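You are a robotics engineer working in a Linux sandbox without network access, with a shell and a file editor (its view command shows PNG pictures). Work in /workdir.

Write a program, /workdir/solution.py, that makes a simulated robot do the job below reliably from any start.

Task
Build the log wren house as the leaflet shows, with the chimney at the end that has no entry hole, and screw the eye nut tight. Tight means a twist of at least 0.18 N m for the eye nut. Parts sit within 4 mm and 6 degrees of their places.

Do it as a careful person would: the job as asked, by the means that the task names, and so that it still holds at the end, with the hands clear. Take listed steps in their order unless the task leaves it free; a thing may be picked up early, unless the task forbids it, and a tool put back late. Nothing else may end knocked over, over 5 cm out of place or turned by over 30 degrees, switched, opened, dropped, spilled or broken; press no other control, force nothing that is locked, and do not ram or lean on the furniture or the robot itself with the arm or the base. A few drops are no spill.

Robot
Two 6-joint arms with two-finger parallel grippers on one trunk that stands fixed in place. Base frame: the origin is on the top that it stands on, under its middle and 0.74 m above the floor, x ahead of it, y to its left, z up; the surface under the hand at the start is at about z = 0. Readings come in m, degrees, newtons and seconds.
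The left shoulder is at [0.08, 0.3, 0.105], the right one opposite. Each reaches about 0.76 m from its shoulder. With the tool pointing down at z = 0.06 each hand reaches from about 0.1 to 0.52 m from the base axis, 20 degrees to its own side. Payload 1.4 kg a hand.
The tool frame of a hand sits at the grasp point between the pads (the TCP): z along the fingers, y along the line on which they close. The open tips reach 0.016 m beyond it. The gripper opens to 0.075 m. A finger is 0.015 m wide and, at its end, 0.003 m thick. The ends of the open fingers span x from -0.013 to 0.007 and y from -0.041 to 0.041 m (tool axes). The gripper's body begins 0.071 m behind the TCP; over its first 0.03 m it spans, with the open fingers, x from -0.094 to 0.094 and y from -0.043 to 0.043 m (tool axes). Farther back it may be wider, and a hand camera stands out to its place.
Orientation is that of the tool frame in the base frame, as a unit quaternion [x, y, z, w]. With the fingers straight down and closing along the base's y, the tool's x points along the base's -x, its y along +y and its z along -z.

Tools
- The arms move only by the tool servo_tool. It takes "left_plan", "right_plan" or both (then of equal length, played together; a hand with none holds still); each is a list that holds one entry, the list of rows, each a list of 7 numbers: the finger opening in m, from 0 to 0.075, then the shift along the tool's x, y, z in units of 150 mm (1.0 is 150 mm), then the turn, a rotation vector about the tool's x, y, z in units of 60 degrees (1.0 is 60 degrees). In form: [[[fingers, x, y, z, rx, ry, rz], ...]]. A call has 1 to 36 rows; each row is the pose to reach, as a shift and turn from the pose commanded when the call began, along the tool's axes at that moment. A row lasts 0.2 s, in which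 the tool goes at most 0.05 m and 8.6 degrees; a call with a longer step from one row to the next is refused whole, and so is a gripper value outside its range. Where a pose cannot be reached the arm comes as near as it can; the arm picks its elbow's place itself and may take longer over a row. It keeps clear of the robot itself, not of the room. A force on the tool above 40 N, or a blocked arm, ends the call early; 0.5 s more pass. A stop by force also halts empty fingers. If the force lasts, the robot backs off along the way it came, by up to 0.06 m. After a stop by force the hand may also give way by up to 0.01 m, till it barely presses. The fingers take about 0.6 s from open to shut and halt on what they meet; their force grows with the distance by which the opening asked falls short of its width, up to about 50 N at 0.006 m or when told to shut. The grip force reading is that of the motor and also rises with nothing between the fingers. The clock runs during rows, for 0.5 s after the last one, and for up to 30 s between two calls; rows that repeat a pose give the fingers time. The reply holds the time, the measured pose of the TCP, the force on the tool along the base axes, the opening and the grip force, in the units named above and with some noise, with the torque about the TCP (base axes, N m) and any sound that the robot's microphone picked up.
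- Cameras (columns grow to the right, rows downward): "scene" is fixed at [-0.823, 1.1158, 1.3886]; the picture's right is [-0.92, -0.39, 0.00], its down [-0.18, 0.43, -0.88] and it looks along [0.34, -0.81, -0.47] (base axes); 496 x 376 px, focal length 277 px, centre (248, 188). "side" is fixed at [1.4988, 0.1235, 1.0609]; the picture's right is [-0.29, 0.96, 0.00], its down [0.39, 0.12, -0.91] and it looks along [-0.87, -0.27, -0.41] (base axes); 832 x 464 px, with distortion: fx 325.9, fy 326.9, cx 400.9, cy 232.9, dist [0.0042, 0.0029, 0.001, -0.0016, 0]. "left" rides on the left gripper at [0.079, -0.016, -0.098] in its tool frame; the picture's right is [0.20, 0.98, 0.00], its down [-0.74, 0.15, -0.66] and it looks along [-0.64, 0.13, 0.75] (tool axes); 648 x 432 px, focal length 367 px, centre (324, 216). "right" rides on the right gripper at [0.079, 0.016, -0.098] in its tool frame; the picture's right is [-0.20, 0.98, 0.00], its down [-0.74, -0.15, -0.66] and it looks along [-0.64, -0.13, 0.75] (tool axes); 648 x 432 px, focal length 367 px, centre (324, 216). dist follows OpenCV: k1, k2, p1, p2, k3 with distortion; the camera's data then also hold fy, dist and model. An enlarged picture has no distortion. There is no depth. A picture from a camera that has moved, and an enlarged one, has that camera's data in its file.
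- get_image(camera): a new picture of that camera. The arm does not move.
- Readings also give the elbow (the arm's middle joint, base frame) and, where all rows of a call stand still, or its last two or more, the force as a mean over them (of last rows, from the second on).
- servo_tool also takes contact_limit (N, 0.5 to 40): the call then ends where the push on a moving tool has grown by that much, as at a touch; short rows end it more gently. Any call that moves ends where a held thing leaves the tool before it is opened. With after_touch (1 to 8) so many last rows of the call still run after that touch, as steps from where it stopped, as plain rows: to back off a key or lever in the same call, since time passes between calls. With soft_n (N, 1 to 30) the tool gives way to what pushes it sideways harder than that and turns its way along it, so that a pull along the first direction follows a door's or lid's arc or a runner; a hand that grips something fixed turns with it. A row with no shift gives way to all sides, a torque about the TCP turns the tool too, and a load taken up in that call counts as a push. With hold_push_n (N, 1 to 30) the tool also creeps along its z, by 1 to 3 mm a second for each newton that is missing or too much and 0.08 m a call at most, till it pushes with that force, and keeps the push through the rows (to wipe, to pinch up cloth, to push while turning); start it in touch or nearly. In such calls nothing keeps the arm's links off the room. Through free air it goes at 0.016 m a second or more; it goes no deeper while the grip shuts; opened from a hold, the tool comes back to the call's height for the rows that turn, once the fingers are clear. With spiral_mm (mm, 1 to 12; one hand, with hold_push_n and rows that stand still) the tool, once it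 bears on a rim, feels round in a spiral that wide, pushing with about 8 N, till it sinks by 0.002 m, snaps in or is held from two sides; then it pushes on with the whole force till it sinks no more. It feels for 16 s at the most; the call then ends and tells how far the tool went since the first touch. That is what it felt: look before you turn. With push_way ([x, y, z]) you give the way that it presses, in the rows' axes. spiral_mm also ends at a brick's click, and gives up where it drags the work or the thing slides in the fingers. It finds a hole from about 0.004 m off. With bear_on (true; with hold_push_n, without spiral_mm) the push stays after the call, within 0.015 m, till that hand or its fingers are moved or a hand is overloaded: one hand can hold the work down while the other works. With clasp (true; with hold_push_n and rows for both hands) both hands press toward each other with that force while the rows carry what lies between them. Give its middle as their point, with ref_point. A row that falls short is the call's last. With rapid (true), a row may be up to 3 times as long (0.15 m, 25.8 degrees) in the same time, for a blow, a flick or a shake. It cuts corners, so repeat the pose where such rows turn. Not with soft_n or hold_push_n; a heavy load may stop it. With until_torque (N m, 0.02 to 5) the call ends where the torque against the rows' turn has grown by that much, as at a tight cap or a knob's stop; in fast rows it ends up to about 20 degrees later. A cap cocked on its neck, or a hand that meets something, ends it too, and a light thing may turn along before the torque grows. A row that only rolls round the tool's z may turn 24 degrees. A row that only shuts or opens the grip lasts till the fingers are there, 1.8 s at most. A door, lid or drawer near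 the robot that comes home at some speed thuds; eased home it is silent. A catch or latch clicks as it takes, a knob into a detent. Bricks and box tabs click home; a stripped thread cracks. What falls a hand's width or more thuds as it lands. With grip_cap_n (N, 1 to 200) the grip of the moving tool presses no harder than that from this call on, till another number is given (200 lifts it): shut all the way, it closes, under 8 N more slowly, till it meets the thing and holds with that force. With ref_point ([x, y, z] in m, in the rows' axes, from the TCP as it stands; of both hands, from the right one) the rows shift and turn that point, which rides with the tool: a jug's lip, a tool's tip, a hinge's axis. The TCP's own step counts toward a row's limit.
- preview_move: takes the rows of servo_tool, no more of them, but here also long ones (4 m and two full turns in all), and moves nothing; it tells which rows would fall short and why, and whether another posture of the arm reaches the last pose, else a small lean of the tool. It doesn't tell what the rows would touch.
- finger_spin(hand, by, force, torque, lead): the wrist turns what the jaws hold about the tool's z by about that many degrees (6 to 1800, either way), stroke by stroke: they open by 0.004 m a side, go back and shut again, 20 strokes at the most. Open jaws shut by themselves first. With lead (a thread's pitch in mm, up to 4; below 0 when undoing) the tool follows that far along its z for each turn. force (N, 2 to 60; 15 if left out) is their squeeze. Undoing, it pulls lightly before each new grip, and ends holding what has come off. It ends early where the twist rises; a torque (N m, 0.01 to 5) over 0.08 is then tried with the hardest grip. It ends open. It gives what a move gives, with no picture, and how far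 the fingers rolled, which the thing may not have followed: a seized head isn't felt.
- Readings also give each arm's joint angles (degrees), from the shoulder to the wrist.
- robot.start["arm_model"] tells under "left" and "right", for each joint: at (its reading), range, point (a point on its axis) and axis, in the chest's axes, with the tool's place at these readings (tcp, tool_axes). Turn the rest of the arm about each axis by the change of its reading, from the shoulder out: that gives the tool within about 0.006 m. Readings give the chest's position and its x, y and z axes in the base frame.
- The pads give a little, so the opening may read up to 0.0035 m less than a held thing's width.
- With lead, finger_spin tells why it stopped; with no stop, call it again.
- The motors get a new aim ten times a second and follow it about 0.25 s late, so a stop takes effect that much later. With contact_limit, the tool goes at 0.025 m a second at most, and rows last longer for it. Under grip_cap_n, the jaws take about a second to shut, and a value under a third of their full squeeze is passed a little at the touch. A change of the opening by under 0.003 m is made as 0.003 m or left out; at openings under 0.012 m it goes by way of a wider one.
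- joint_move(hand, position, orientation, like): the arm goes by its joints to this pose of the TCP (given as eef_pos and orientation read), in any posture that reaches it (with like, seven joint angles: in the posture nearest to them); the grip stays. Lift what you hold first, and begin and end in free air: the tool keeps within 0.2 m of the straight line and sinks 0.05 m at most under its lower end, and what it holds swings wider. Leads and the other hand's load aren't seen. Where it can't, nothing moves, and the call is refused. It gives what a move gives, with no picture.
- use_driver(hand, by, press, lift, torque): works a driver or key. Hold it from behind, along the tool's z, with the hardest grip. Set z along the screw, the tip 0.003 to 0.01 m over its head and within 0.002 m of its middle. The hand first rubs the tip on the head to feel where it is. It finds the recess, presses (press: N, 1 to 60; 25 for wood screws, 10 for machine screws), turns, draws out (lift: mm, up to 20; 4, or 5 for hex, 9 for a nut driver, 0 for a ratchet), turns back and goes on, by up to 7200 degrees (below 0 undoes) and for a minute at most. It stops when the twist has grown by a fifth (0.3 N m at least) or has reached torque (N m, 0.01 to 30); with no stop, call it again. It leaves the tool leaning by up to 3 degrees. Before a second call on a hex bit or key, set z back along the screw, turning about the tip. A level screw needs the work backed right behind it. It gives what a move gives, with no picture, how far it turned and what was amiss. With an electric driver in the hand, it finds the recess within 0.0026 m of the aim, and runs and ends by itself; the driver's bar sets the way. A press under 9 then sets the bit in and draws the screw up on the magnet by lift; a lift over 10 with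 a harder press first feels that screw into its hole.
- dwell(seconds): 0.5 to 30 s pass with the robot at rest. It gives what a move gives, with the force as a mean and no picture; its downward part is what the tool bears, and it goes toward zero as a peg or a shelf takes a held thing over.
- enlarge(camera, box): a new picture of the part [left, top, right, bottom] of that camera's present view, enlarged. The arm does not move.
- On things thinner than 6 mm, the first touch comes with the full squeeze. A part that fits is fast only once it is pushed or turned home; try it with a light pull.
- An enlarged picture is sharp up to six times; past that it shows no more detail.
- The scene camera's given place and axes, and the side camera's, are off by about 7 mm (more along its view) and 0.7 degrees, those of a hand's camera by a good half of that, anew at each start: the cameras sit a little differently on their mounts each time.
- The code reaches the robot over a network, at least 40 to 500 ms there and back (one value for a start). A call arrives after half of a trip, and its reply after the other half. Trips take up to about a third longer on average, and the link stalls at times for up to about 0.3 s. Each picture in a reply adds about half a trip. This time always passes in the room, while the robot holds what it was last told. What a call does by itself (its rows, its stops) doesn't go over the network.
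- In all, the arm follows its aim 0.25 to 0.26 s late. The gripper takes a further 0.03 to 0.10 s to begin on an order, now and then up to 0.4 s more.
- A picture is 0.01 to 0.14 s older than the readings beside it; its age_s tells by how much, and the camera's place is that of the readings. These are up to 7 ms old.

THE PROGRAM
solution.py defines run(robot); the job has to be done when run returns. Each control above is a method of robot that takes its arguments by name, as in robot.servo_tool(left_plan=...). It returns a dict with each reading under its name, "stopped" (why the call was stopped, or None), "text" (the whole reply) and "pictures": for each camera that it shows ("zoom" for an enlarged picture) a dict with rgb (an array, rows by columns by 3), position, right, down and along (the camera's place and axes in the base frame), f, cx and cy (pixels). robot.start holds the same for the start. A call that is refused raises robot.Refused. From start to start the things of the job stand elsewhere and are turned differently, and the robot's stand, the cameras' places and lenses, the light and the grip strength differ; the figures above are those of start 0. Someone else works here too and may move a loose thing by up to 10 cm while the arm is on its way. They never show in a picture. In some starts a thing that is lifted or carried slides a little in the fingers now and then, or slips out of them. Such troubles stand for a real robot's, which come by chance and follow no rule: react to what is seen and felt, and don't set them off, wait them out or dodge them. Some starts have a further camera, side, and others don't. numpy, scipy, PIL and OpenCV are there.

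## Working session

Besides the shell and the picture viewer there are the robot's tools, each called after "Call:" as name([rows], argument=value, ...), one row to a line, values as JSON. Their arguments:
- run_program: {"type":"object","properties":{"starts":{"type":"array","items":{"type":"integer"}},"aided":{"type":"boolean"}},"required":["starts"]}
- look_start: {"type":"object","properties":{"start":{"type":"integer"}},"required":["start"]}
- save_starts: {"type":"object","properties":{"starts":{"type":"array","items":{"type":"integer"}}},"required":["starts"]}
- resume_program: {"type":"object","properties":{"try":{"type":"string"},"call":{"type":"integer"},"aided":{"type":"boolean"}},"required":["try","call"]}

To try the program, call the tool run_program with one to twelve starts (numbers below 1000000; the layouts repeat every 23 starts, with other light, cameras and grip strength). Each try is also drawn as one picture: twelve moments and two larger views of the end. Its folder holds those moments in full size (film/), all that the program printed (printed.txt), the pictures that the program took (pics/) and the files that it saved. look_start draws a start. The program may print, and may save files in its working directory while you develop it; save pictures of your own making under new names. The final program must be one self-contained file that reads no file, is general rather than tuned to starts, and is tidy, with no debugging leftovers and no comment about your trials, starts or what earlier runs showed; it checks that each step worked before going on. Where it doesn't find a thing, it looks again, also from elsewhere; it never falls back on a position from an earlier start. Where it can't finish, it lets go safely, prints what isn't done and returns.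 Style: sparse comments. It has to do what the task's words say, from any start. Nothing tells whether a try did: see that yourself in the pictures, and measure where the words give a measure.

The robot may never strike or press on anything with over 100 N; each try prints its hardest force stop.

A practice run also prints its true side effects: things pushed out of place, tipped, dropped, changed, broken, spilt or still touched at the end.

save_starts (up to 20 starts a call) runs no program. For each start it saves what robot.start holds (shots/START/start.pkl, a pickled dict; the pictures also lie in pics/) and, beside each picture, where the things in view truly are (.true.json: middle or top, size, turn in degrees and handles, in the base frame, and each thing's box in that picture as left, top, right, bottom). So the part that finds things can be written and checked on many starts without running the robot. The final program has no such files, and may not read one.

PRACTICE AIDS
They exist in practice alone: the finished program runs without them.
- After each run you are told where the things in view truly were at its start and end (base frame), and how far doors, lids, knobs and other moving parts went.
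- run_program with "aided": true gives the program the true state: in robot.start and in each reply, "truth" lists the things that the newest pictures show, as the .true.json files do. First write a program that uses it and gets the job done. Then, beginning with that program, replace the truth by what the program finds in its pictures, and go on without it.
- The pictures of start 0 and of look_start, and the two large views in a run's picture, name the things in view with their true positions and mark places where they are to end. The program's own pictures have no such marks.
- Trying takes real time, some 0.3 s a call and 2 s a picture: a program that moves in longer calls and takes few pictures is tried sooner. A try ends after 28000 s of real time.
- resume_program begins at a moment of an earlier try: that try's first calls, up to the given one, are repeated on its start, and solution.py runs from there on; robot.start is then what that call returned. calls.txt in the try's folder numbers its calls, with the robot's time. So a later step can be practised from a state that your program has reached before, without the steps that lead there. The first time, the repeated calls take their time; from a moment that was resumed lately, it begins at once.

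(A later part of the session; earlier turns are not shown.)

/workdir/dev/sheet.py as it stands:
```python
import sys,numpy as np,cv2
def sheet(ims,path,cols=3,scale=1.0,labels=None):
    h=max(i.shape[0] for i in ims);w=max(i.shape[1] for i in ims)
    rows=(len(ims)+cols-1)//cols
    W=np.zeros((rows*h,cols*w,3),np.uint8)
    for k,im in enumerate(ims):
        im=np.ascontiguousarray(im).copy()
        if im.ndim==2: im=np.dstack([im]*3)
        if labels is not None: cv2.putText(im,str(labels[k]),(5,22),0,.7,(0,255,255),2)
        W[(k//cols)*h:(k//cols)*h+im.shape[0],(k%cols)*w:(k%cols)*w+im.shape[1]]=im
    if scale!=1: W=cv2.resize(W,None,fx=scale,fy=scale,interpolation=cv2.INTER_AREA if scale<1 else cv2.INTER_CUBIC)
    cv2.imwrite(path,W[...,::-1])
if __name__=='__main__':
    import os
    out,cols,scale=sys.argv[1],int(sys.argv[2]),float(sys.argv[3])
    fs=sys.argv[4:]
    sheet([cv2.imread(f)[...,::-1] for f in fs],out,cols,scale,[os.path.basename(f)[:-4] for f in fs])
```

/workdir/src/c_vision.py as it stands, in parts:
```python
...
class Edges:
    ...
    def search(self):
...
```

Call:
run_program(starts=[92,96,99,102,104,105,106,107,108,110])

```text
start 92: the program ran to its end; ended at 1676 s after 887 calls; force stops 0; side effects: none; picture: runs/039_start92/film.png
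truly, at the start (base frame, m): notched log middle [0.189, 0.142, 0.011], turned -93.0 degrees; notched log middle [0.239, 0.179, 0.011], turned -84.0 degrees; notched log middle [0.314, 0.175, 0.011], turned -80.0 degrees; notched log middle [0.379, 0.177, 0.011], turned -89.0 degrees; notched log middle [0.04, -0.159, 0.011], turned 167.0 degrees; notched log middle [0.425, 0.161, 0.011], turned -89.0 degrees; notched log middle [0.561, 0.18, 0.011], turned -112.0 degrees; notched log middle [0.287, -0.218, 0.011], turned -91.0 degrees; notched log middle [0.481, -0.257, 0.011], turned -84.0 degrees; notched log middle [0.33, -0.219, 0.011], turned -91.0 degrees; notched log middle [0.381, -0.23, 0.011], turned -87.0 degrees; notched log middle [0.43, -0.223, 0.011], turned -90.0 degrees; entry gable middle [0.476, 0.365, 0.035], turned 8.0 degrees; plain gable middle [0.523, -0.056, 0.035], turned 87.0 degrees; roof board middle [0.282, 0.341, 0.011], turned -90.0 degrees; roof board middle [0.274, -0.387, 0.011], turned -85.0 degrees
truly, at the end (base frame, m): notched log middle [0.28, -0.022, 0.027], turned -92.0 degrees; notched log middle [0.337, 0.03, 0.039], turned -3.0 degrees; notched log middle [0.339, 0.03, 0.062], turned -4.0 degrees; notched log middle [0.28, -0.021, 0.05], turned -93.0 degrees; notched log middle [0.334, -0.078, 0.084], turned -4.0 degrees; notched log middle [0.281, -0.02, 0.073], turned -94.0 degrees; notched log middle [0.34, 0.032, 0.085], turned -4.0 degrees; notched log middle [0.39, -0.027, 0.027], turned -92.0 degrees; notched log middle [0.391, -0.027, 0.073], turned -94.0 degrees; notched log middle [0.39, -0.028, 0.05], turned -93.0 degrees; notched log middle [0.332, -0.08, 0.039], turned 177.0 degrees; notched log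 middle [0.332, -0.079, 0.062], turned 176.0 degrees; entry gable middle [0.282, -0.02, 0.119], turned -93.0 degrees; plain gable middle [0.392, -0.027, 0.119], turned 86.0 degrees; roof board middle [0.341, 0.032, 0.128], turned -93.0 degrees; roof board middle [0.335, -0.079, 0.127], turned -94.0 degrees
The house is built and the eye nut is tight.

start 96: the program ran to its end; ended at 1519 s after 790 calls; force stops 0; side effects: none; picture: runs/039_start96/film.png
truly, at the start (base frame, m): notched log middle [0.107, 0.134, 0.011], turned -110.0 degrees; notched log middle [0.259, 0.187, 0.011], turned -73.0 degrees; notched log middle [0.33, 0.18, 0.011], turned -84.0 degrees; notched log middle [0.386, 0.176, 0.011], turned -94.0 degrees; notched log middle [0.148, -0.169, 0.011], turned -74.0 degrees; notched log middle [0.441, 0.192, 0.011], turned -94.0 degrees; notched log middle [0.528, 0.234, 0.011], turned -89.0 degrees; notched log middle [0.245, -0.234, 0.011], turned -64.0 degrees; notched log middle [0.505, -0.22, 0.011], turned 96.0 degrees; notched log middle [0.32, -0.226, 0.011], turned -93.0 degrees; notched log middle [0.37, -0.23, 0.011], turned -96.0 degrees; notched log middle [0.438, -0.217, 0.011], turned -94.0 degrees; entry gable middle [0.611, 0.298, 0.035], turned -78.0 degrees; plain gable middle [0.505, -0.005, 0.035], turned -77.0 degrees; roof board middle [0.22, 0.341, 0.011], turned 89.0 degrees; roof board middle [0.301, -0.387, 0.011], turned -85.0 degrees
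truly, at the end (base frame, m): notched log middle [0.282, -0.023, 0.073], turned -91.0 degrees; notched log middle [0.337, 0.03, 0.062], turned -1.0 degrees; notched log middle [0.336, 0.03, 0.039], turned -1.0 degrees; notched log middle [0.392, -0.026, 0.073], turned 89.0 degrees; notched log middle [0.28, -0.024, 0.027], turned -91.0 degrees; notched log middle [0.337, 0.031, 0.085], turned 179.0 degrees; notched log middle [0.335, -0.079, 0.084], turned -1.0 degrees; notched log middle [0.39, -0.026, 0.027], turned -91.0 degrees; notched log middle [0.335, -0.08, 0.061], turned -2.0 degrees; notched log middle [0.334, -0.08, 0.039], turned 179.0 degrees; notched log middle [0.39, -0.027, 0.05], turned -91.0 degrees; notched log middle [0.281, -0.024, 0.05], turned -91.0 degrees; entry gable middle [0.281, -0.023, 0.119], turned -91.0 degrees; plain gable middle [0.391, -0.024, 0.119], turned -91.0 degrees; roof board middle [0.337, 0.032, 0.128], turned 89.0 degrees; roof board middle [0.335, -0.079, 0.127], turned -91.0 degrees
The house is built and the eye nut is tight.

start 99: the program ran to its end; ended at 1885 s after 863 calls; force stops 0; side effects: none; picture: runs/039_start99/film.png
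truly, at the start (base frame, m): notched log middle [0.18, 0.14, 0.011], turned -118.0 degrees; notched log middle [0.278, 0.17, 0.011], turned -100.0 degrees; notched log middle [0.33, 0.17, 0.011], turned -89.0 degrees; notched log middle [0.386, 0.192, 0.011], turned -87.0 degrees; notched log middle [0.115, -0.142, 0.011], turned 156.0 degrees; notched log middle [0.431, 0.16, 0.011], turned -92.0 degrees; notched log middle [0.499, 0.088, 0.011], turned -84.0 degrees; notched log middle [0.248, -0.257, 0.011], turned -91.0 degrees; notched log middle [0.472, -0.19, 0.011], turned -89.0 degrees; notched log middle [0.296, -0.22, 0.011], turned -91.0 degrees; notched log middle [0.385, -0.217, 0.011], turned -90.0 degrees; notched log middle [0.43, -0.223, 0.011], turned -90.0 degrees; entry gable middle [0.449, 0.323, 0.035], turned -4.0 degrees; plain gable middle [0.636, -0.263, 0.035], turned 176.0 degrees; roof board middle [0.239, 0.338, 0.011], turned 79.0 degrees; roof board middle [0.368, -0.386, 0.011], turned 88.0 degrees
truly, at the end (base frame, m): notched log middle [0.391, -0.028, 0.05], turned -92.0 degrees; notched log middle [0.336, 0.029, 0.039], turned -2.0 degrees; notched log middle [0.392, -0.027, 0.073], turned -91.0 degrees; notched log middle [0.338, 0.03, 0.062], turned -2.0 degrees; notched log middle [0.279, -0.024, 0.027], turned 88.0 degrees; notched log middle [0.338, 0.03, 0.085], turned -1.0 degrees; notched log middle [0.337, -0.08, 0.084], turned -1.0 degrees; notched log middle [0.389, -0.027, 0.027], turned -92.0 degrees; notched log middle [0.282, -0.024, 0.073], turned 89.0 degrees; notched log middle [0.281, -0.025, 0.05], turned -92.0 degrees; notched log middle [0.333, -0.081, 0.039], turned 178.0 degrees; notched log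 middle [0.335, -0.081, 0.062], turned 179.0 degrees; entry gable middle [0.283, -0.024, 0.119], turned -91.0 degrees; plain gable middle [0.393, -0.025, 0.119], turned -91.0 degrees; roof board middle [0.34, 0.031, 0.128], turned 90.0 degrees; roof board middle [0.337, -0.08, 0.128], turned 90.0 degrees
The house is built and the eye nut is tight.

start 102: the program ran to its end; ended at 1582 s after 834 calls; force stops 0; side effects: none; picture: runs/039_start102/film.png
truly, at the start (base frame, m): notched log middle [0.131, 0.151, 0.011], turned -86.0 degrees; notched log middle [0.204, 0.159, 0.011], turned -75.0 degrees; notched log middle [0.311, 0.166, 0.011], turned -67.0 degrees; notched log middle [0.38, 0.169, 0.011], turned -90.0 degrees; notched log middle [0.167, -0.234, 0.011], turned -106.0 degrees; notched log middle [0.428, 0.21, 0.011], turned -85.0 degrees; notched log middle [0.483, 0.176, 0.011], turned -85.0 degrees; notched log middle [0.273, -0.21, 0.011], turned -95.0 degrees; notched log middle [0.541, -0.242, 0.011], turned 86.0 degrees; notched log middle [0.33, -0.207, 0.011], turned -91.0 degrees; notched log middle [0.372, -0.221, 0.011], turned -89.0 degrees; notched log middle [0.447, -0.234, 0.011], turned -108.0 degrees; entry gable middle [0.61, 0.254, 0.035], turned 169.0 degrees; plain gable middle [0.496, -0.053, 0.035], turned -84.0 degrees; roof board middle [0.269, 0.34, 0.011], turned -93.0 degrees; roof board middle [0.268, -0.391, 0.011], turned -88.0 degrees
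truly, at the end (base frame, m): notched log middle [0.391, -0.027, 0.05], turned -92.0 degrees; notched log middle [0.28, -0.023, 0.027], turned -92.0 degrees; notched log middle [0.337, 0.03, 0.039], turned -2.0 degrees; notched log middle [0.281, -0.023, 0.05], turned -92.0 degrees; notched log middle [0.337, 0.03, 0.084], turned -2.0 degrees; notched log middle [0.338, 0.029, 0.062], turned -2.0 degrees; notched log middle [0.282, -0.024, 0.073], turned -92.0 degrees; notched log middle [0.39, -0.028, 0.027], turned -92.0 degrees; notched log middle [0.335, -0.08, 0.085], turned 178.0 degrees; notched log middle [0.335, -0.081, 0.062], turned 178.0 degrees; notched log middle [0.333, -0.08, 0.039], turned 178.0 degrees; notched log middle [0.392, -0.028, 0.073], turned -91.0 degrees; entry gable middle [0.281, -0.022, 0.119], turned 88.0 degrees; plain gable middle [0.391, -0.025, 0.119], turned -92.0 degrees; roof board middle [0.337, 0.032, 0.128], turned -92.0 degrees; roof board middle [0.333, -0.079, 0.128], turned -92.0 degrees
The house is built and the eye nut is tight.

start 104: the program ran to its end; ended at 1293 s after 708 calls; force stops 0; side effects: none; picture: runs/039_start104/film.png
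truly, at the start (base frame, m): notched log middle [0.148, 0.048, 0.011], turned -85.0 degrees; notched log middle [0.222, 0.178, 0.011], turned -94.0 degrees; notched log middle [0.339, 0.173, 0.011], turned -90.0 degrees; notched log middle [0.382, 0.162, 0.011], turned -89.0 degrees; notched log middle [0.189, -0.219, 0.011], turned -112.0 degrees; notched log middle [0.43, 0.171, 0.011], turned -91.0 degrees; notched log middle [0.521, 0.143, 0.011], turned -61.0 degrees; notched log middle [0.287, -0.207, 0.011], turned -89.0 degrees; notched log middle [0.546, -0.219, 0.011], turned 74.0 degrees; notched log middle [0.339, -0.221, 0.011], turned -89.0 degrees; notched log middle [0.38, -0.22, 0.011], turned -89.0 degrees; notched log middle [0.442, -0.268, 0.011], turned -93.0 degrees; entry gable middle [0.552, 0.331, 0.035], turned -150.0 degrees; plain gable middle [0.475, -0.029, 0.035], turned 108.0 degrees; roof board middle [0.368, 0.329, 0.011], turned -93.0 degrees; roof board middle [0.315, -0.389, 0.011], turned -91.0 degrees
truly, at the end (base frame, m): notched log middle [0.28, -0.024, 0.027], turned -92.0 degrees; notched log middle [0.281, -0.023, 0.05], turned -92.0 degrees; notched log middle [0.337, 0.03, 0.039], turned -2.0 degrees; notched log middle [0.338, 0.029, 0.062], turned -2.0 degrees; notched log middle [0.339, 0.03, 0.084], turned -2.0 degrees; notched log middle [0.282, -0.023, 0.073], turned -92.0 degrees; notched log middle [0.392, -0.027, 0.073], turned -92.0 degrees; notched log middle [0.39, -0.028, 0.027], turned -92.0 degrees; notched log middle [0.335, -0.08, 0.085], turned -3.0 degrees; notched log middle [0.333, -0.08, 0.039], turned 178.0 degrees; notched log middle [0.391, -0.028, 0.05], turned -92.0 degrees; notched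 log middle [0.335, -0.08, 0.062], turned 178.0 degrees; entry gable middle [0.282, -0.021, 0.119], turned 87.0 degrees; plain gable middle [0.392, -0.026, 0.119], turned 87.0 degrees; roof board middle [0.339, 0.032, 0.128], turned -92.0 degrees; roof board middle [0.335, -0.079, 0.128], turned -93.0 degrees
The house is built and the eye nut is tight.

start 105: the program ran to its end; ended at 1752 s after 916 calls; force stops 0; side effects: none; picture: runs/039_start105/film.png
truly, at the start (base frame, m): notched log middle [0.174, 0.175, 0.011], turned -102.0 degrees; notched log middle [0.283, 0.212, 0.011], turned -93.0 degrees; notched log middle [0.334, 0.206, 0.011], turned -95.0 degrees; notched log middle [0.38, 0.219, 0.011], turned -90.0 degrees; notched log middle [0.106, -0.106, 0.011], turned 111.0 degrees; notched log middle [0.433, 0.249, 0.011], turned 93.0 degrees; notched log middle [0.513, 0.198, 0.011], turned -94.0 degrees; notched log middle [0.213, -0.106, 0.011], turned -83.0 degrees; notched log middle [0.49, -0.205, 0.011], turned -94.0 degrees; notched log middle [0.329, -0.162, 0.011], turned -87.0 degrees; notched log middle [0.382, -0.197, 0.011], turned -95.0 degrees; notched log middle [0.439, -0.182, 0.011], turned -84.0 degrees; entry gable middle [0.632, 0.353, 0.035], turned -41.0 degrees; plain gable middle [0.547, 0.008, 0.035], turned 83.0 degrees; roof board middle [0.239, 0.371, 0.011], turned -89.0 degrees; roof board middle [0.254, -0.337, 0.011], turned -93.0 degrees
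truly, at the end (base frame, m): notched log middle [0.391, 0.024, 0.027], turned -92.0 degrees; notched log middle [0.338, 0.081, 0.039], turned -2.0 degrees; notched log middle [0.391, 0.025, 0.05], turned -92.0 degrees; notched log middle [0.338, 0.083, 0.062], turned -2.0 degrees; notched log middle [0.28, 0.029, 0.05], turned 88.0 degrees; notched log middle [0.281, 0.029, 0.073], turned 88.0 degrees; notched log middle [0.338, 0.081, 0.085], turned 178.0 degrees; notched log middle [0.28, 0.028, 0.027], turned -92.0 degrees; notched log middle [0.334, -0.028, 0.084], turned 178.0 degrees; notched log middle [0.333, -0.028, 0.039], turned 178.0 degrees; notched log middle [0.334, -0.027, 0.062], turned 178.0 degrees; notched log middle [0.391, 0.025, 0.073], turned -92.0 degrees; entry gable middle [0.28, 0.027, 0.119], turned -92.0 degrees; plain gable middle [0.39, 0.025, 0.119], turned 88.0 degrees; roof board middle [0.337, 0.082, 0.128], turned -91.0 degrees; roof board middle [0.334, -0.03, 0.128], turned -92.0 degrees
The house is built and the eye nut is tight.

start 106: the program ran to its end; ended at 1463 s after 841 calls; force stops 0; side effects: none; picture: runs/039_start106/film.png
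truly, at the start (base frame, m): notched log middle [0.147, 0.147, 0.011], turned -104.0 degrees; notched log middle [0.238, 0.181, 0.011], turned -100.0 degrees; notched log middle [0.326, 0.159, 0.011], turned -99.0 degrees; notched log middle [0.381, 0.179, 0.011], turned -92.0 degrees; notched log middle [0.197, -0.144, 0.011], turned 86.0 degrees; notched log middle [0.435, 0.18, 0.011], turned -85.0 degrees; notched log middle [0.507, 0.158, 0.011], turned -99.0 degrees; notched log middle [0.247, -0.212, 0.011], turned -94.0 degrees; notched log middle [0.484, -0.221, 0.011], turned -78.0 degrees; notched log middle [0.311, -0.218, 0.011], turned -87.0 degrees; notched log middle [0.387, -0.208, 0.011], turned -85.0 degrees; notched log middle [0.43, -0.223, 0.011], turned -90.0 degrees; entry gable middle [0.616, 0.289, 0.035], turned 86.0 degrees; plain gable middle [0.508, -0.024, 0.035], turned -92.0 degrees; roof board middle [0.292, 0.338, 0.011], turned -90.0 degrees; roof board middle [0.348, -0.374, 0.011], turned -88.0 degrees
truly, at the end (base frame, m): notched log middle [0.39, -0.025, 0.05], turned -92.0 degrees; notched log middle [0.28, -0.021, 0.05], turned -92.0 degrees; notched log middle [0.338, 0.032, 0.062], turned -2.0 degrees; notched log middle [0.336, 0.031, 0.039], turned -2.0 degrees; notched log middle [0.28, -0.023, 0.027], turned 88.0 degrees; notched log middle [0.337, 0.031, 0.084], turned -1.0 degrees; notched log middle [0.334, -0.079, 0.085], turned -1.0 degrees; notched log middle [0.39, -0.026, 0.027], turned -92.0 degrees; notched log middle [0.391, -0.025, 0.073], turned -92.0 degrees; notched log middle [0.281, -0.022, 0.073], turned -92.0 degrees; notched log middle [0.333, -0.079, 0.039], turned 178.0 degrees; notched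 log middle [0.335, -0.078, 0.062], turned 178.0 degrees; entry gable middle [0.28, -0.023, 0.119], turned 89.0 degrees; plain gable middle [0.39, -0.025, 0.119], turned -91.0 degrees; roof board middle [0.336, 0.032, 0.128], turned -91.0 degrees; roof board middle [0.334, -0.079, 0.128], turned -91.0 degrees
The house is built and the eye nut is tight.

start 107: the program ran to its end; ended at 1415 s after 782 calls; force stops 0; side effects: none; picture: runs/039_start107/film.png
truly, at the start (base frame, m): notched log middle [0.175, 0.25, 0.011], turned -70.0 degrees; notched log middle [0.262, 0.282, 0.011], turned -82.0 degrees; notched log middle [0.323, 0.28, 0.011], turned -91.0 degrees; notched log middle [0.371, 0.268, 0.011], turned -84.0 degrees; notched log middle [0.172, -0.101, 0.011], turned -106.0 degrees; notched log middle [0.427, 0.256, 0.011], turned -93.0 degrees; notched log middle [0.546, 0.295, 0.011], turned -90.0 degrees; notched log middle [0.262, -0.124, 0.011], turned -79.0 degrees; notched log middle [0.548, -0.136, 0.011], turned -92.0 degrees; notched log middle [0.336, -0.125, 0.011], turned -91.0 degrees; notched log middle [0.38, -0.12, 0.011], turned -89.0 degrees; notched log middle [0.489, -0.134, 0.011], turned -90.0 degrees; entry gable middle [0.627, 0.347, 0.035], turned 80.0 degrees; plain gable middle [0.46, 0.055, 0.035], turned 100.0 degrees; roof board middle [0.314, 0.435, 0.011], turned -93.0 degrees; roof board middle [0.333, -0.277, 0.011], turned -88.0 degrees
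truly, at the end (base frame, m): notched log middle [0.337, 0.13, 0.085], turned -2.0 degrees; notched log middle [0.28, 0.077, 0.027], turned -92.0 degrees; notched log middle [0.281, 0.077, 0.05], turned -92.0 degrees; notched log middle [0.389, 0.073, 0.027], turned -92.0 degrees; notched log middle [0.334, 0.02, 0.039], turned 178.0 degrees; notched log middle [0.337, 0.13, 0.039], turned 178.0 degrees; notched log middle [0.333, 0.021, 0.084], turned 178.0 degrees; notched log middle [0.391, 0.074, 0.05], turned -92.0 degrees; notched log middle [0.39, 0.073, 0.073], turned -92.0 degrees; notched log middle [0.337, 0.13, 0.062], turned -2.0 degrees; notched log middle [0.335, 0.02, 0.062], turned 178.0 degrees; notched log middle [0.281, 0.076, 0.073], turned -92.0 degrees; entry gable middle [0.28, 0.078, 0.119], turned -92.0 degrees; plain gable middle [0.39, 0.075, 0.119], turned 88.0 degrees; roof board middle [0.337, 0.132, 0.128], turned -92.0 degrees; roof board middle [0.334, 0.021, 0.128], turned -92.0 degrees
The house is built and the eye nut is tight.

start 108: the program ran to its end; ended at 1614 s after 805 calls; force stops 0; side effects: none; picture: runs/039_start108/film.png
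truly, at the start (base frame, m): notched log middle [0.208, 0.157, 0.011], turned -81.0 degrees; notched log middle [0.27, 0.181, 0.011], turned -88.0 degrees; notched log middle [0.319, 0.158, 0.011], turned -92.0 degrees; notched log middle [0.365, 0.178, 0.011], turned -85.0 degrees; notched log middle [0.176, -0.207, 0.011], turned -29.0 degrees; notched log middle [0.422, 0.182, 0.011], turned -85.0 degrees; notched log middle [0.511, 0.209, 0.011], turned 97.0 degrees; notched log middle [0.291, -0.218, 0.011], turned -89.0 degrees; notched log middle [0.484, -0.259, 0.011], turned -93.0 degrees; notched log middle [0.335, -0.219, 0.011], turned -86.0 degrees; notched log middle [0.384, -0.215, 0.011], turned -87.0 degrees; notched log middle [0.43, -0.223, 0.011], turned -90.0 degrees; entry gable middle [0.585, 0.362, 0.035], turned -176.0 degrees; plain gable middle [0.461, -0.013, 0.035], turned -80.0 degrees; roof board middle [0.375, 0.336, 0.011], turned -94.0 degrees; roof board middle [0.325, -0.385, 0.011], turned -91.0 degrees
truly, at the end (base frame, m): notched log middle [0.279, -0.023, 0.027], turned -92.0 degrees; notched log middle [0.28, -0.024, 0.05], turned -92.0 degrees; notched log middle [0.338, 0.028, 0.062], turned -2.0 degrees; notched log middle [0.337, 0.029, 0.039], turned -2.0 degrees; notched log middle [0.281, -0.026, 0.073], turned 87.0 degrees; notched log middle [0.391, -0.03, 0.073], turned -93.0 degrees; notched log middle [0.338, 0.028, 0.084], turned -2.0 degrees; notched log middle [0.389, -0.028, 0.027], turned -92.0 degrees; notched log middle [0.333, -0.082, 0.085], turned 178.0 degrees; notched log middle [0.39, -0.029, 0.05], turned -92.0 degrees; notched log middle [0.332, -0.081, 0.039], turned 178.0 degrees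; notched log middle [0.333, -0.082, 0.062], turned 177.0 degrees; entry gable middle [0.28, -0.024, 0.119], turned 88.0 degrees; plain gable middle [0.391, -0.028, 0.119], turned -92.0 degrees; roof board middle [0.337, 0.03, 0.128], turned -92.0 degrees; roof board middle [0.333, -0.082, 0.128], turned -92.0 degrees
The house is built and the eye nut is tight.

start 110: the program ran to its end; ended at 1982 s after 899 calls; force stops 0; side effects: none; picture: runs/039_start110/film.png
truly, at the start (base frame, m): notched log middle [0.199, 0.176, 0.011], turned -61.0 degrees; notched log middle [0.281, 0.162, 0.011], turned -94.0 degrees; notched log middle [0.339, 0.171, 0.011], turned -89.0 degrees; notched log middle [0.382, 0.165, 0.011], turned -89.0 degrees; notched log middle [0.195, -0.22, 0.011], turned -74.0 degrees; notched log middle [0.466, 0.151, 0.011], turned -100.0 degrees; notched log middle [0.558, 0.043, 0.011], turned 79.0 degrees; notched log middle [0.264, -0.208, 0.011], turned -83.0 degrees; notched log middle [0.513, -0.215, 0.011], turned -112.0 degrees; notched log middle [0.325, -0.222, 0.011], turned -88.0 degrees; notched log middle [0.377, -0.213, 0.011], turned -94.0 degrees; notched log middle [0.43, -0.223, 0.011], turned -90.0 degrees; entry gable middle [0.591, 0.307, 0.035], turned -179.0 degrees; plain gable middle [0.47, -0.027, 0.035], turned -88.0 degrees; roof board middle [0.361, 0.336, 0.011], turned -94.0 degrees; roof board middle [0.33, -0.38, 0.011], turned -92.0 degrees
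truly, at the end (base frame, m): notched log middle [0.28, -0.023, 0.027], turned -92.0 degrees; notched log middle [0.337, 0.03, 0.039], turned -2.0 degrees; notched log middle [0.28, -0.023, 0.05], turned -92.0 degrees; notched log middle [0.336, 0.029, 0.062], turned -2.0 degrees; notched log middle [0.39, -0.027, 0.027], turned -92.0 degrees; notched log middle [0.28, -0.024, 0.073], turned 88.0 degrees; notched log middle [0.337, 0.03, 0.084], turned -2.0 degrees; notched log middle [0.333, -0.08, 0.039], turned -2.0 degrees; notched log middle [0.333, -0.08, 0.085], turned 178.0 degrees; notched log middle [0.39, -0.027, 0.05], turned -92.0 degrees; notched log middle [0.333, -0.081, 0.062], turned 178.0 degrees; notched log middle [0.39, -0.029, 0.073], turned -92.0 degrees; entry gable middle [0.28, -0.022, 0.119], turned 88.0 degrees; plain gable middle [0.39, -0.026, 0.119], turned -92.0 degrees; roof board middle [0.338, 0.031, 0.128], turned -92.0 degrees; roof board middle [0.333, -0.08, 0.128], turned -92.0 degrees
The house is built and the eye nut is tight.
```

```bash
cd /workdir; for r in runs/039_*; do echo "== $r pecks $(grep -c ' peck ' $r/log.txt) $(grep -E 'SETBACK|OUT |STOPPED' $r/log.txt | sed 's/  */ /g' | cut -c1-70 | tr '\n' ';')"; grep "NUT dwell" $r/log.txt | tail -2 | tr '\n' ' '; grep "NUT idle" $r/log.txt | tail -1; grep "NUT seen" $r/log.txt | tail -1; done; ls runs/039_start92/film
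```

```text
== runs/039_start102 pecks 23 [227 425s] SETBACK a part is not where it was;[575 1034s] STOPPED servo_tool stopped in row 5 (right hand): the held;[575 1034s] SETBACK a part slipped out;
[820 1563s] NUT dwell [-0.11  0.12  0.4 ] [822 1566s] NUT dwell [-0.15 -0.01  0.43] [816 1557s] NUT idle left 12 [ 0.05 -0.01  0.09]
[825 1569s] NUT seen [337.08 -27.65 167.65] -28.08 gap -2.26 1
== runs/039_start104 pecks 23 
[695 1275s] NUT dwell [-0.17  0.24  0.35] [697 1278s] NUT dwell [-0.19  0.33  0.43] [685 1260s] NUT idle right 10 [-0.06  0.03  0.05]
[700 1281s] NUT seen [336.06 -26.04 169.3 ] -15.86 gap -0.75 1
== runs/039_start105 pecks 39 [621 1138s] STOPPED servo_tool stopped in row 5 (right hand): the held;[621 1138s] SETBACK a part slipped out;
[902 1734s] NUT dwell [0.09 0.32 0.38] [904 1736s] NUT dwell [0.17 0.28 0.46] [896 1725s] NUT idle left 11 [0.04 0.02 0.05]
[907 1739s] NUT seen [335.95  25.1  168.49] 138.50 gap -2.08 1
== runs/039_start106 pecks 28 [621 1010s] SETBACK the arm fell short;
[814 1423s] NUT dwell [-0.06  0.23  0.4 ] [829 1447s] NUT dwell [-0.16  0.16  0.42] [825 1442s] NUT idle left 11 [0.03 0.02 0.02]
[832 1450s] NUT seen [337.34 -26.4  168.84] -19.41 gap -1.21 9
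== runs/039_start107 pecks 22 
[768 1398s] NUT dwell [0.11 0.39 0.43] [770 1401s] NUT dwell [-0.1  -0.01  0.46] [760 1388s] NUT idle left 11 [0.05 0.02 0.06]
[773 1404s] NUT seen [335.97  73.22 168.08] 133.85 gap -1.53 1
== runs/039_start108 pecks 26 
[791 1594s] NUT dwell [-0.19 -0.06  0.36] [793 1597s] NUT dwell [-0.27  0.05  0.48] [787 1588s] NUT idle right 12 [0.01 0.06 0.08]
[796 1600s] NUT seen [337.52 -23.76 168.32] -114.93 gap -1.76 1
== runs/039_start110 pecks 27 [139 309s] SETBACK a part is not where it was;[701 1454s] STOPPED servo_tool stopped in row 12 (left hand): the held;[701 1454s] SETBACK a part slipped out;
[885 1958s] NUT dwell [0.21 0.19 0.36] [887 1961s] NUT dwell [0.27 0.14 0.43] [875 1942s] NUT idle left 9 [0.   0.06 0.08]
[890 1965s] NUT seen [334.73 -27.08 168.18] -103.82 gap -0.98 1
== runs/039_start92 pecks 26 [280 517s] SETBACK the arm fell short;[286 524s] SETBACK the arm fell short;[291 530s] SETBACK the arm fell short;[372 700s] SETBACK the arm fell short;[375 704s] SETBACK the arm fell short;[422 782s] STOPPED servo_tool stopped in row 6 (left hand): the held t;[422 782s] SETBACK a part slipped out;[628 1141s] STOPPED servo_tool stopped in row 6 (right hand): the held;[628 1141s] SETBACK a part slipped out;[671 1226s] STOPPED servo_tool stopped in row 10 (left hand): the held;[671 1226s] SETBACK a part slipped out;
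[875 1660s] NUT dwell [0.24 0.28 0.45] [866 1648s] NUT idle left 10 [0.08 0.04 0.07]
[878 1663s] NUT seen [335.6  -27.85 168.14] -87.31 gap -1.85 1
== runs/039_start96 pecks 23 
[776 1500s] NUT dwell [-0.23 -0.02  0.35] [778 1502s] NUT dwell [-0.03 -0.12  0.4 ] [770 1490s] NUT idle right 11 [-0.01  0.06  0.07]
[781 1505s] NUT seen [336.56 -24.13 168.32] -147.94 gap -1.50 1
== runs/039_start99 pecks 29 [514 1085s] SETBACK a part is not where it was;[785 1729s] STOPPED servo_tool stopped in row 1 (right hand): the held;[785 1729s] SETBACK stopped in row 1 (right hand): the held thing left;[795 1754s] SETBACK a straight move is out of reach;
[838 1838s] NUT dwell [0.42 0.14 0.39] [851 1865s] NUT dwell [-0.08 -0.2   0.46] [847 1858s] NUT idle right 11 [-0.03  0.04  0.06]
[854 1869s] NUT seen [336.68 -24.32 168.7 ] 66.84 gap -1.14 1
00_0s.png
01_39s.png
02_124s.png
03_182s.png
04_263s.png
05_368s.png
06_579s.png
07_816s.png
08_1008s.png
09_1181s.png
10_1457s.png
11_1676s.png
```

View /workdir/runs/039_start92/film.png

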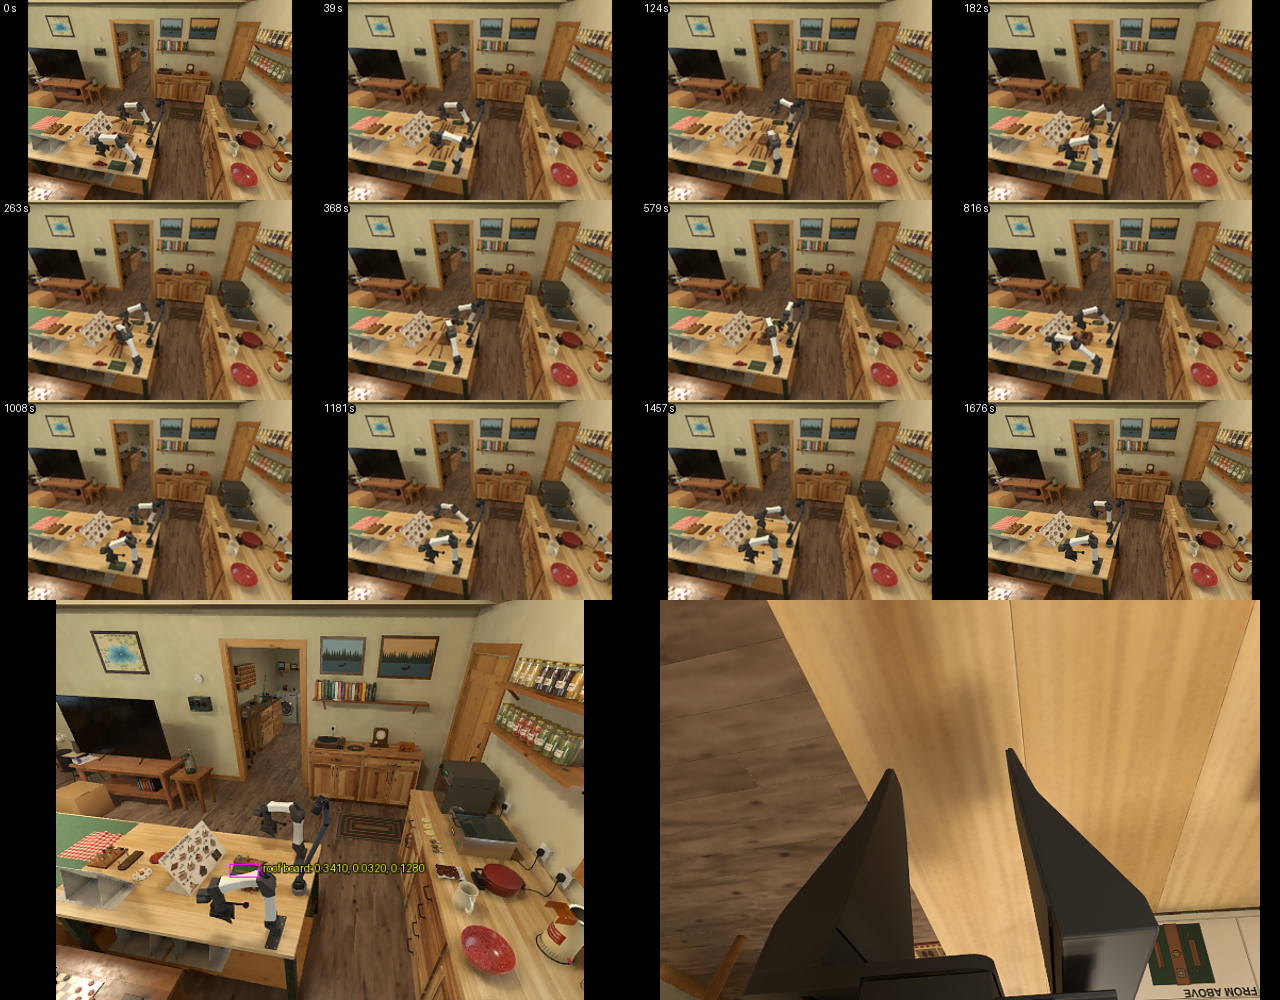

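```bash
cd /workdir; for r in runs/039_*; do echo "== $r"; python - $r <<'E'
import sys,re
out=[];cur=None
for l in open(sys.argv[1]+'/log.txt'):
    m=re.search(r' PLAN (\d+)',l)
    if m:cur=m.group(1);out.append(f'| {cur}:')
    if 'shear' in l:
        v=[float(x) for x in l.split('[')[2].split(']')[0].split()];out.append('%.1f,%.1f'%tuple(v[:2]))
print(' '.join(out).split('| 16')[0][-420:])
E
done
cat > dev/ends.py <<'E'
from lib import *
ims=[];lab=[]
for d in sorted(glob.glob(f'/workdir/runs/{sys.argv[1]}*')):
    P=sorted(glob.glob(d+'/pics/*.png'),key=lambda f:int(os.path.basename(f).split('_')[0]))
    for f in [P[int(k)] for k in sys.argv[2:]] or P[-1:]:
        ims.append(cv2.resize(cv2.imread(f)[...,::-1],(648,432)).copy());lab.append(d.split('start')[-1]+' '+os.path.basename(f))
sheet(ims,'/workdir/v/a.png',4,.75,lab)
E
python dev/ends.py 039
```

```text
== runs/039_start102
| 0: 0.7,-0.5 | 1: 0.9,0.6 | 2: 1.4,-0.6 | 3: 1.6,0.1 | 4: 2.1,-1.9 1.6,-1.5 -0.1,0.4 | 5: 1.7,0.8 1.6,0.8 0.1,-0.6 | 6: | 6: 2.1,-1.2 1.8,-0.9 1.1,-0.3 | 7: 2.1,0.6 1.3,0.6 | 8: 1.0,-1.8 0.5,-1.6 | 9: 1.5,0.3 | 10: 1.9,-0.4 1.9,0.4 -0.6,-0.8 | 11: -3.4,-1.9 -3.0,-0.8 -1.4,-0.1 | 12: -2.7,0.4 -2.4,0.9 -1.5,0.8 | 13: -1.9,-1.4 -1.9,-1.2 -1.6,-1.2 | 14: -0.2,1.6 | 15: -0.8,1.9 -0.6,1.2 
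== runs/039_start104
| 0: -0.9,0.5 | 1: 0.9,0.9 | 2: 0.3,0.8 | 3: 1.7,1.6 1.4,1.5 -0.9,0.7 | 4: -0.9,-0.4 | 5: 0.6,1.5 | 6: 3.0,-0.2 2.3,-0.1 -0.6,-1.0 | 7: 2.5,-1.4 2.1,-0.8 0.6,0.4 | 8: 0.6,-1.3 | 9: 0.6,0.4 | 10: 0.6,0.3 | 11: -0.8,-1.8 -1.2,-1.1 | 12: -0.7,-1.5 | 13: -0.8,-1.0 | 14: -0.3,0.4 | 15: -2.0,1.9 -1.2,1.2 -0.9,0.8 
== runs/039_start105
| 0: -0.3,0.6 | 1: 1.1,0.0 | 2: 2.4,1.5 1.1,1.5 0.0,0.9 | 3: 0.1,-0.6 | 4: -1.0,0.8 | 5: 0.2,-0.4 | 6: -0.5,1.6 | 7: 1.2,0.3 | 8: 1.2,1.0 | 9: -0.2,0.7 | 10: 0.2,1.3 | 11: 1.4,0.2 | 12: -0.5,-2.7 -1.2,-3.3 -0.4,-2.0 | 13: -1.9,0.6 -1.3,1.1 | 14: 0.6,-2.8 0.5,-2.5 0.6,-1.6 | 15: 0.3,-1.6 
== runs/039_start106
| 0: 0.6,0.9 | 1: 0.7,0.6 | 2: 1.9,0.5 0.7,0.8 | 3: 0.9,1.6 0.7,1.4 | 4: 0.4,1.2 | 5: 0.8,1.9 0.3,1.6 | 6: 1.9,1.2 1.8,0.9 0.4,-0.1 | 7: 3.4,0.5 3.0,0.9 -0.2,0.1 | 8: 0.5,1.7 0.1,1.9 -0.4,0.8 | 9: 1.3,0.2 | 10: 1.0,0.3 | 11: 0.4,2.5 0.4,2.5 0.4,2.3 | 12: 0.1,3.2 -0.4,1.4 | 13: -1.6,3.1 -2.0,2.9 -1.8,2.5 | 14: 0.1,-2.6 0.1,-2.5 -0.3,-1.0 | 15: -1.2,-2.6 -0.9,-2.0 -0.0,-0.9 
== runs/039_start107
| 0: -0.7,-0.2 | 1: 0.8,-0.0 | 2: 1.4,0.8 | 3: 0.7,0.1 | 4: 2.2,-0.3 2.0,-0.5 -0.0,-1.4 | 5: 1.5,0.5 | 6: 1.3,-0.8 | 7: 0.3,-1.5 | 8: -0.6,-0.1 | 9: -1.0,-0.7 | 10: 0.5,-1.4 | 11: 0.9,-0.1 | 12: 1.2,-0.4 | 13: 0.4,3.4 0.4,3.0 0.3,1.1 | 14: 1.1,3.2 -0.0,1.2 | 15: 2.0,0.9 2.0,-0.6 0.5,0.5 
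== runs/039_start108
| 0: -0.1,-0.6 | 1: 0.6,0.9 | 2: 1.5,-0.5 | 3: 1.3,0.9 | 4: 1.6,-0.7 | 5: 1.6,2.1 1.1,0.5 | 6: 3.0,0.5 1.2,0.5 | 7: 3.9,-1.5 2.3,-1.1 -0.2,0.4 | 8: 0.2,1.9 -0.3,2.6 -0.6,1.8 | 9: 0.8,-0.0 | 10: 1.3,0.5 | 11: 2.5,-1.4 2.0,-0.9 0.3,-0.8 | 12: 0.9,-2.2 0.9,-2.3 0.8,-2.0 | 13: 0.0,0.7 | 14: 1.6,-1.4 1.4,-1.5 1.2,-1.4 | 15: -4.0,2.4 -2.7,2.5 -0.6,1.2 
== runs/039_start110
| 0: -0.1,0.2 | 1: 0.8,0.2 | 2: 1.7,-0.7 1.6,-0.5 0.5,1.2 | 3: | 3: 0.5,1.0 | 4: 0.1,-1.6 | 5: 1.0,-0.3 | 6: 0.9,-2.1 0.9,-1.5 -0.0,-0.5 | 7: 1.7,0.1 0.6,-0.0 | 8: 1.1,-4.1 0.3,-1.6 | 9: 1.2,-3.2 1.5,-3.0 1.6,-1.4 | 10: 0.9,0.1 | 11: 1.3,-0.4 | 12: 1.2,0.2 | 13: 0.0,2.1 0.3,2.0 0.3,1.6 | 14: 1.1,2.6 1.2,1.3 -0.0,0.3 | 15: 1.1,1.6 1.1,0.2 
== runs/039_start92
| 0: 0.4,0.6 | 1: -0.1,0.8 | 2: 0.8,-0.9 | 3: 1.2,1.4 1.3,1.2 -0.2,-0.2 | 4: 0.1,-1.6 | 5: 1.3,-0.3 | 6: 0.9,0.1 | 7: 3.3,-1.9 2.8,-1.5 0.0,0.2 | 8: | 8: | 8: | 8: 4.4,0.7 3.6,1.1 2.1,1.0 | 9: 0.4,-1.4 | 10: | 10: | 10: 4.5,-1.7 3.4,-0.1 0.6,0.0 | 11: 1.3,-0.6 | 12: 1.1,0.9 | 13: 0.3,-2.2 0.0,-2.0 -0.5,-0.4 | 14: -0.7,2.7 -0.3,2.6 0.3,1.4 | 15: 0.6,2.0 0.4,0.8 
== runs/039_start96
| 0: -0.2,0.8 | 1: 0.3,0.2 | 2: 1.2,1.4 0.7,0.8 | 3: 0.1,0.8 | 4: -0.1,1.8 -0.4,2.3 -0.0,1.1 | 5: 1.3,1.0 | 6: 2.1,2.2 1.4,1.4 -0.1,0.5 | 7: 3.6,0.2 1.1,0.7 | 8: 1.2,3.0 0.8,2.5 0.3,0.5 | 9: 1.8,0.9 1.3,0.3 | 10: -1.8,1.4 -1.4,1.4 -0.0,-0.2 | 11: -0.1,-0.9 | 12: -0.5,0.8 | 13: -0.5,-1.1 | 14: -1.8,-0.4 -2.2,-0.8 -0.7,-0.4 | 15: -0.7,-2.0 0.3,-1.4 
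== runs/039_start99
| 0: -0.1,1.1 | 1: 0.8,-0.2 | 2: 1.7,0.2 | 3: 1.5,0.5 | 4: 2.1,1.6 0.8,-0.7 | 5: 1.0,0.1 | 6: 1.6,-0.2 | 7: 3.1,0.7 0.4,0.8 | 8: 0.5,2.3 0.1,2.7 -0.6,1.3 | 9: 0.5,1.5 | 10: -0.4,-0.8 | 11: 0.4,1.0 | 12: -1.1,0.9 | 13: -2.3,2.7 -2.0,2.6 -1.5,1.9 | 14: | 14: -1.1,2.2 -0.4,2.0 0.1,1.4 | 15: -1.0,2.6 -1.1,1.6 0.5,-0.2 
```

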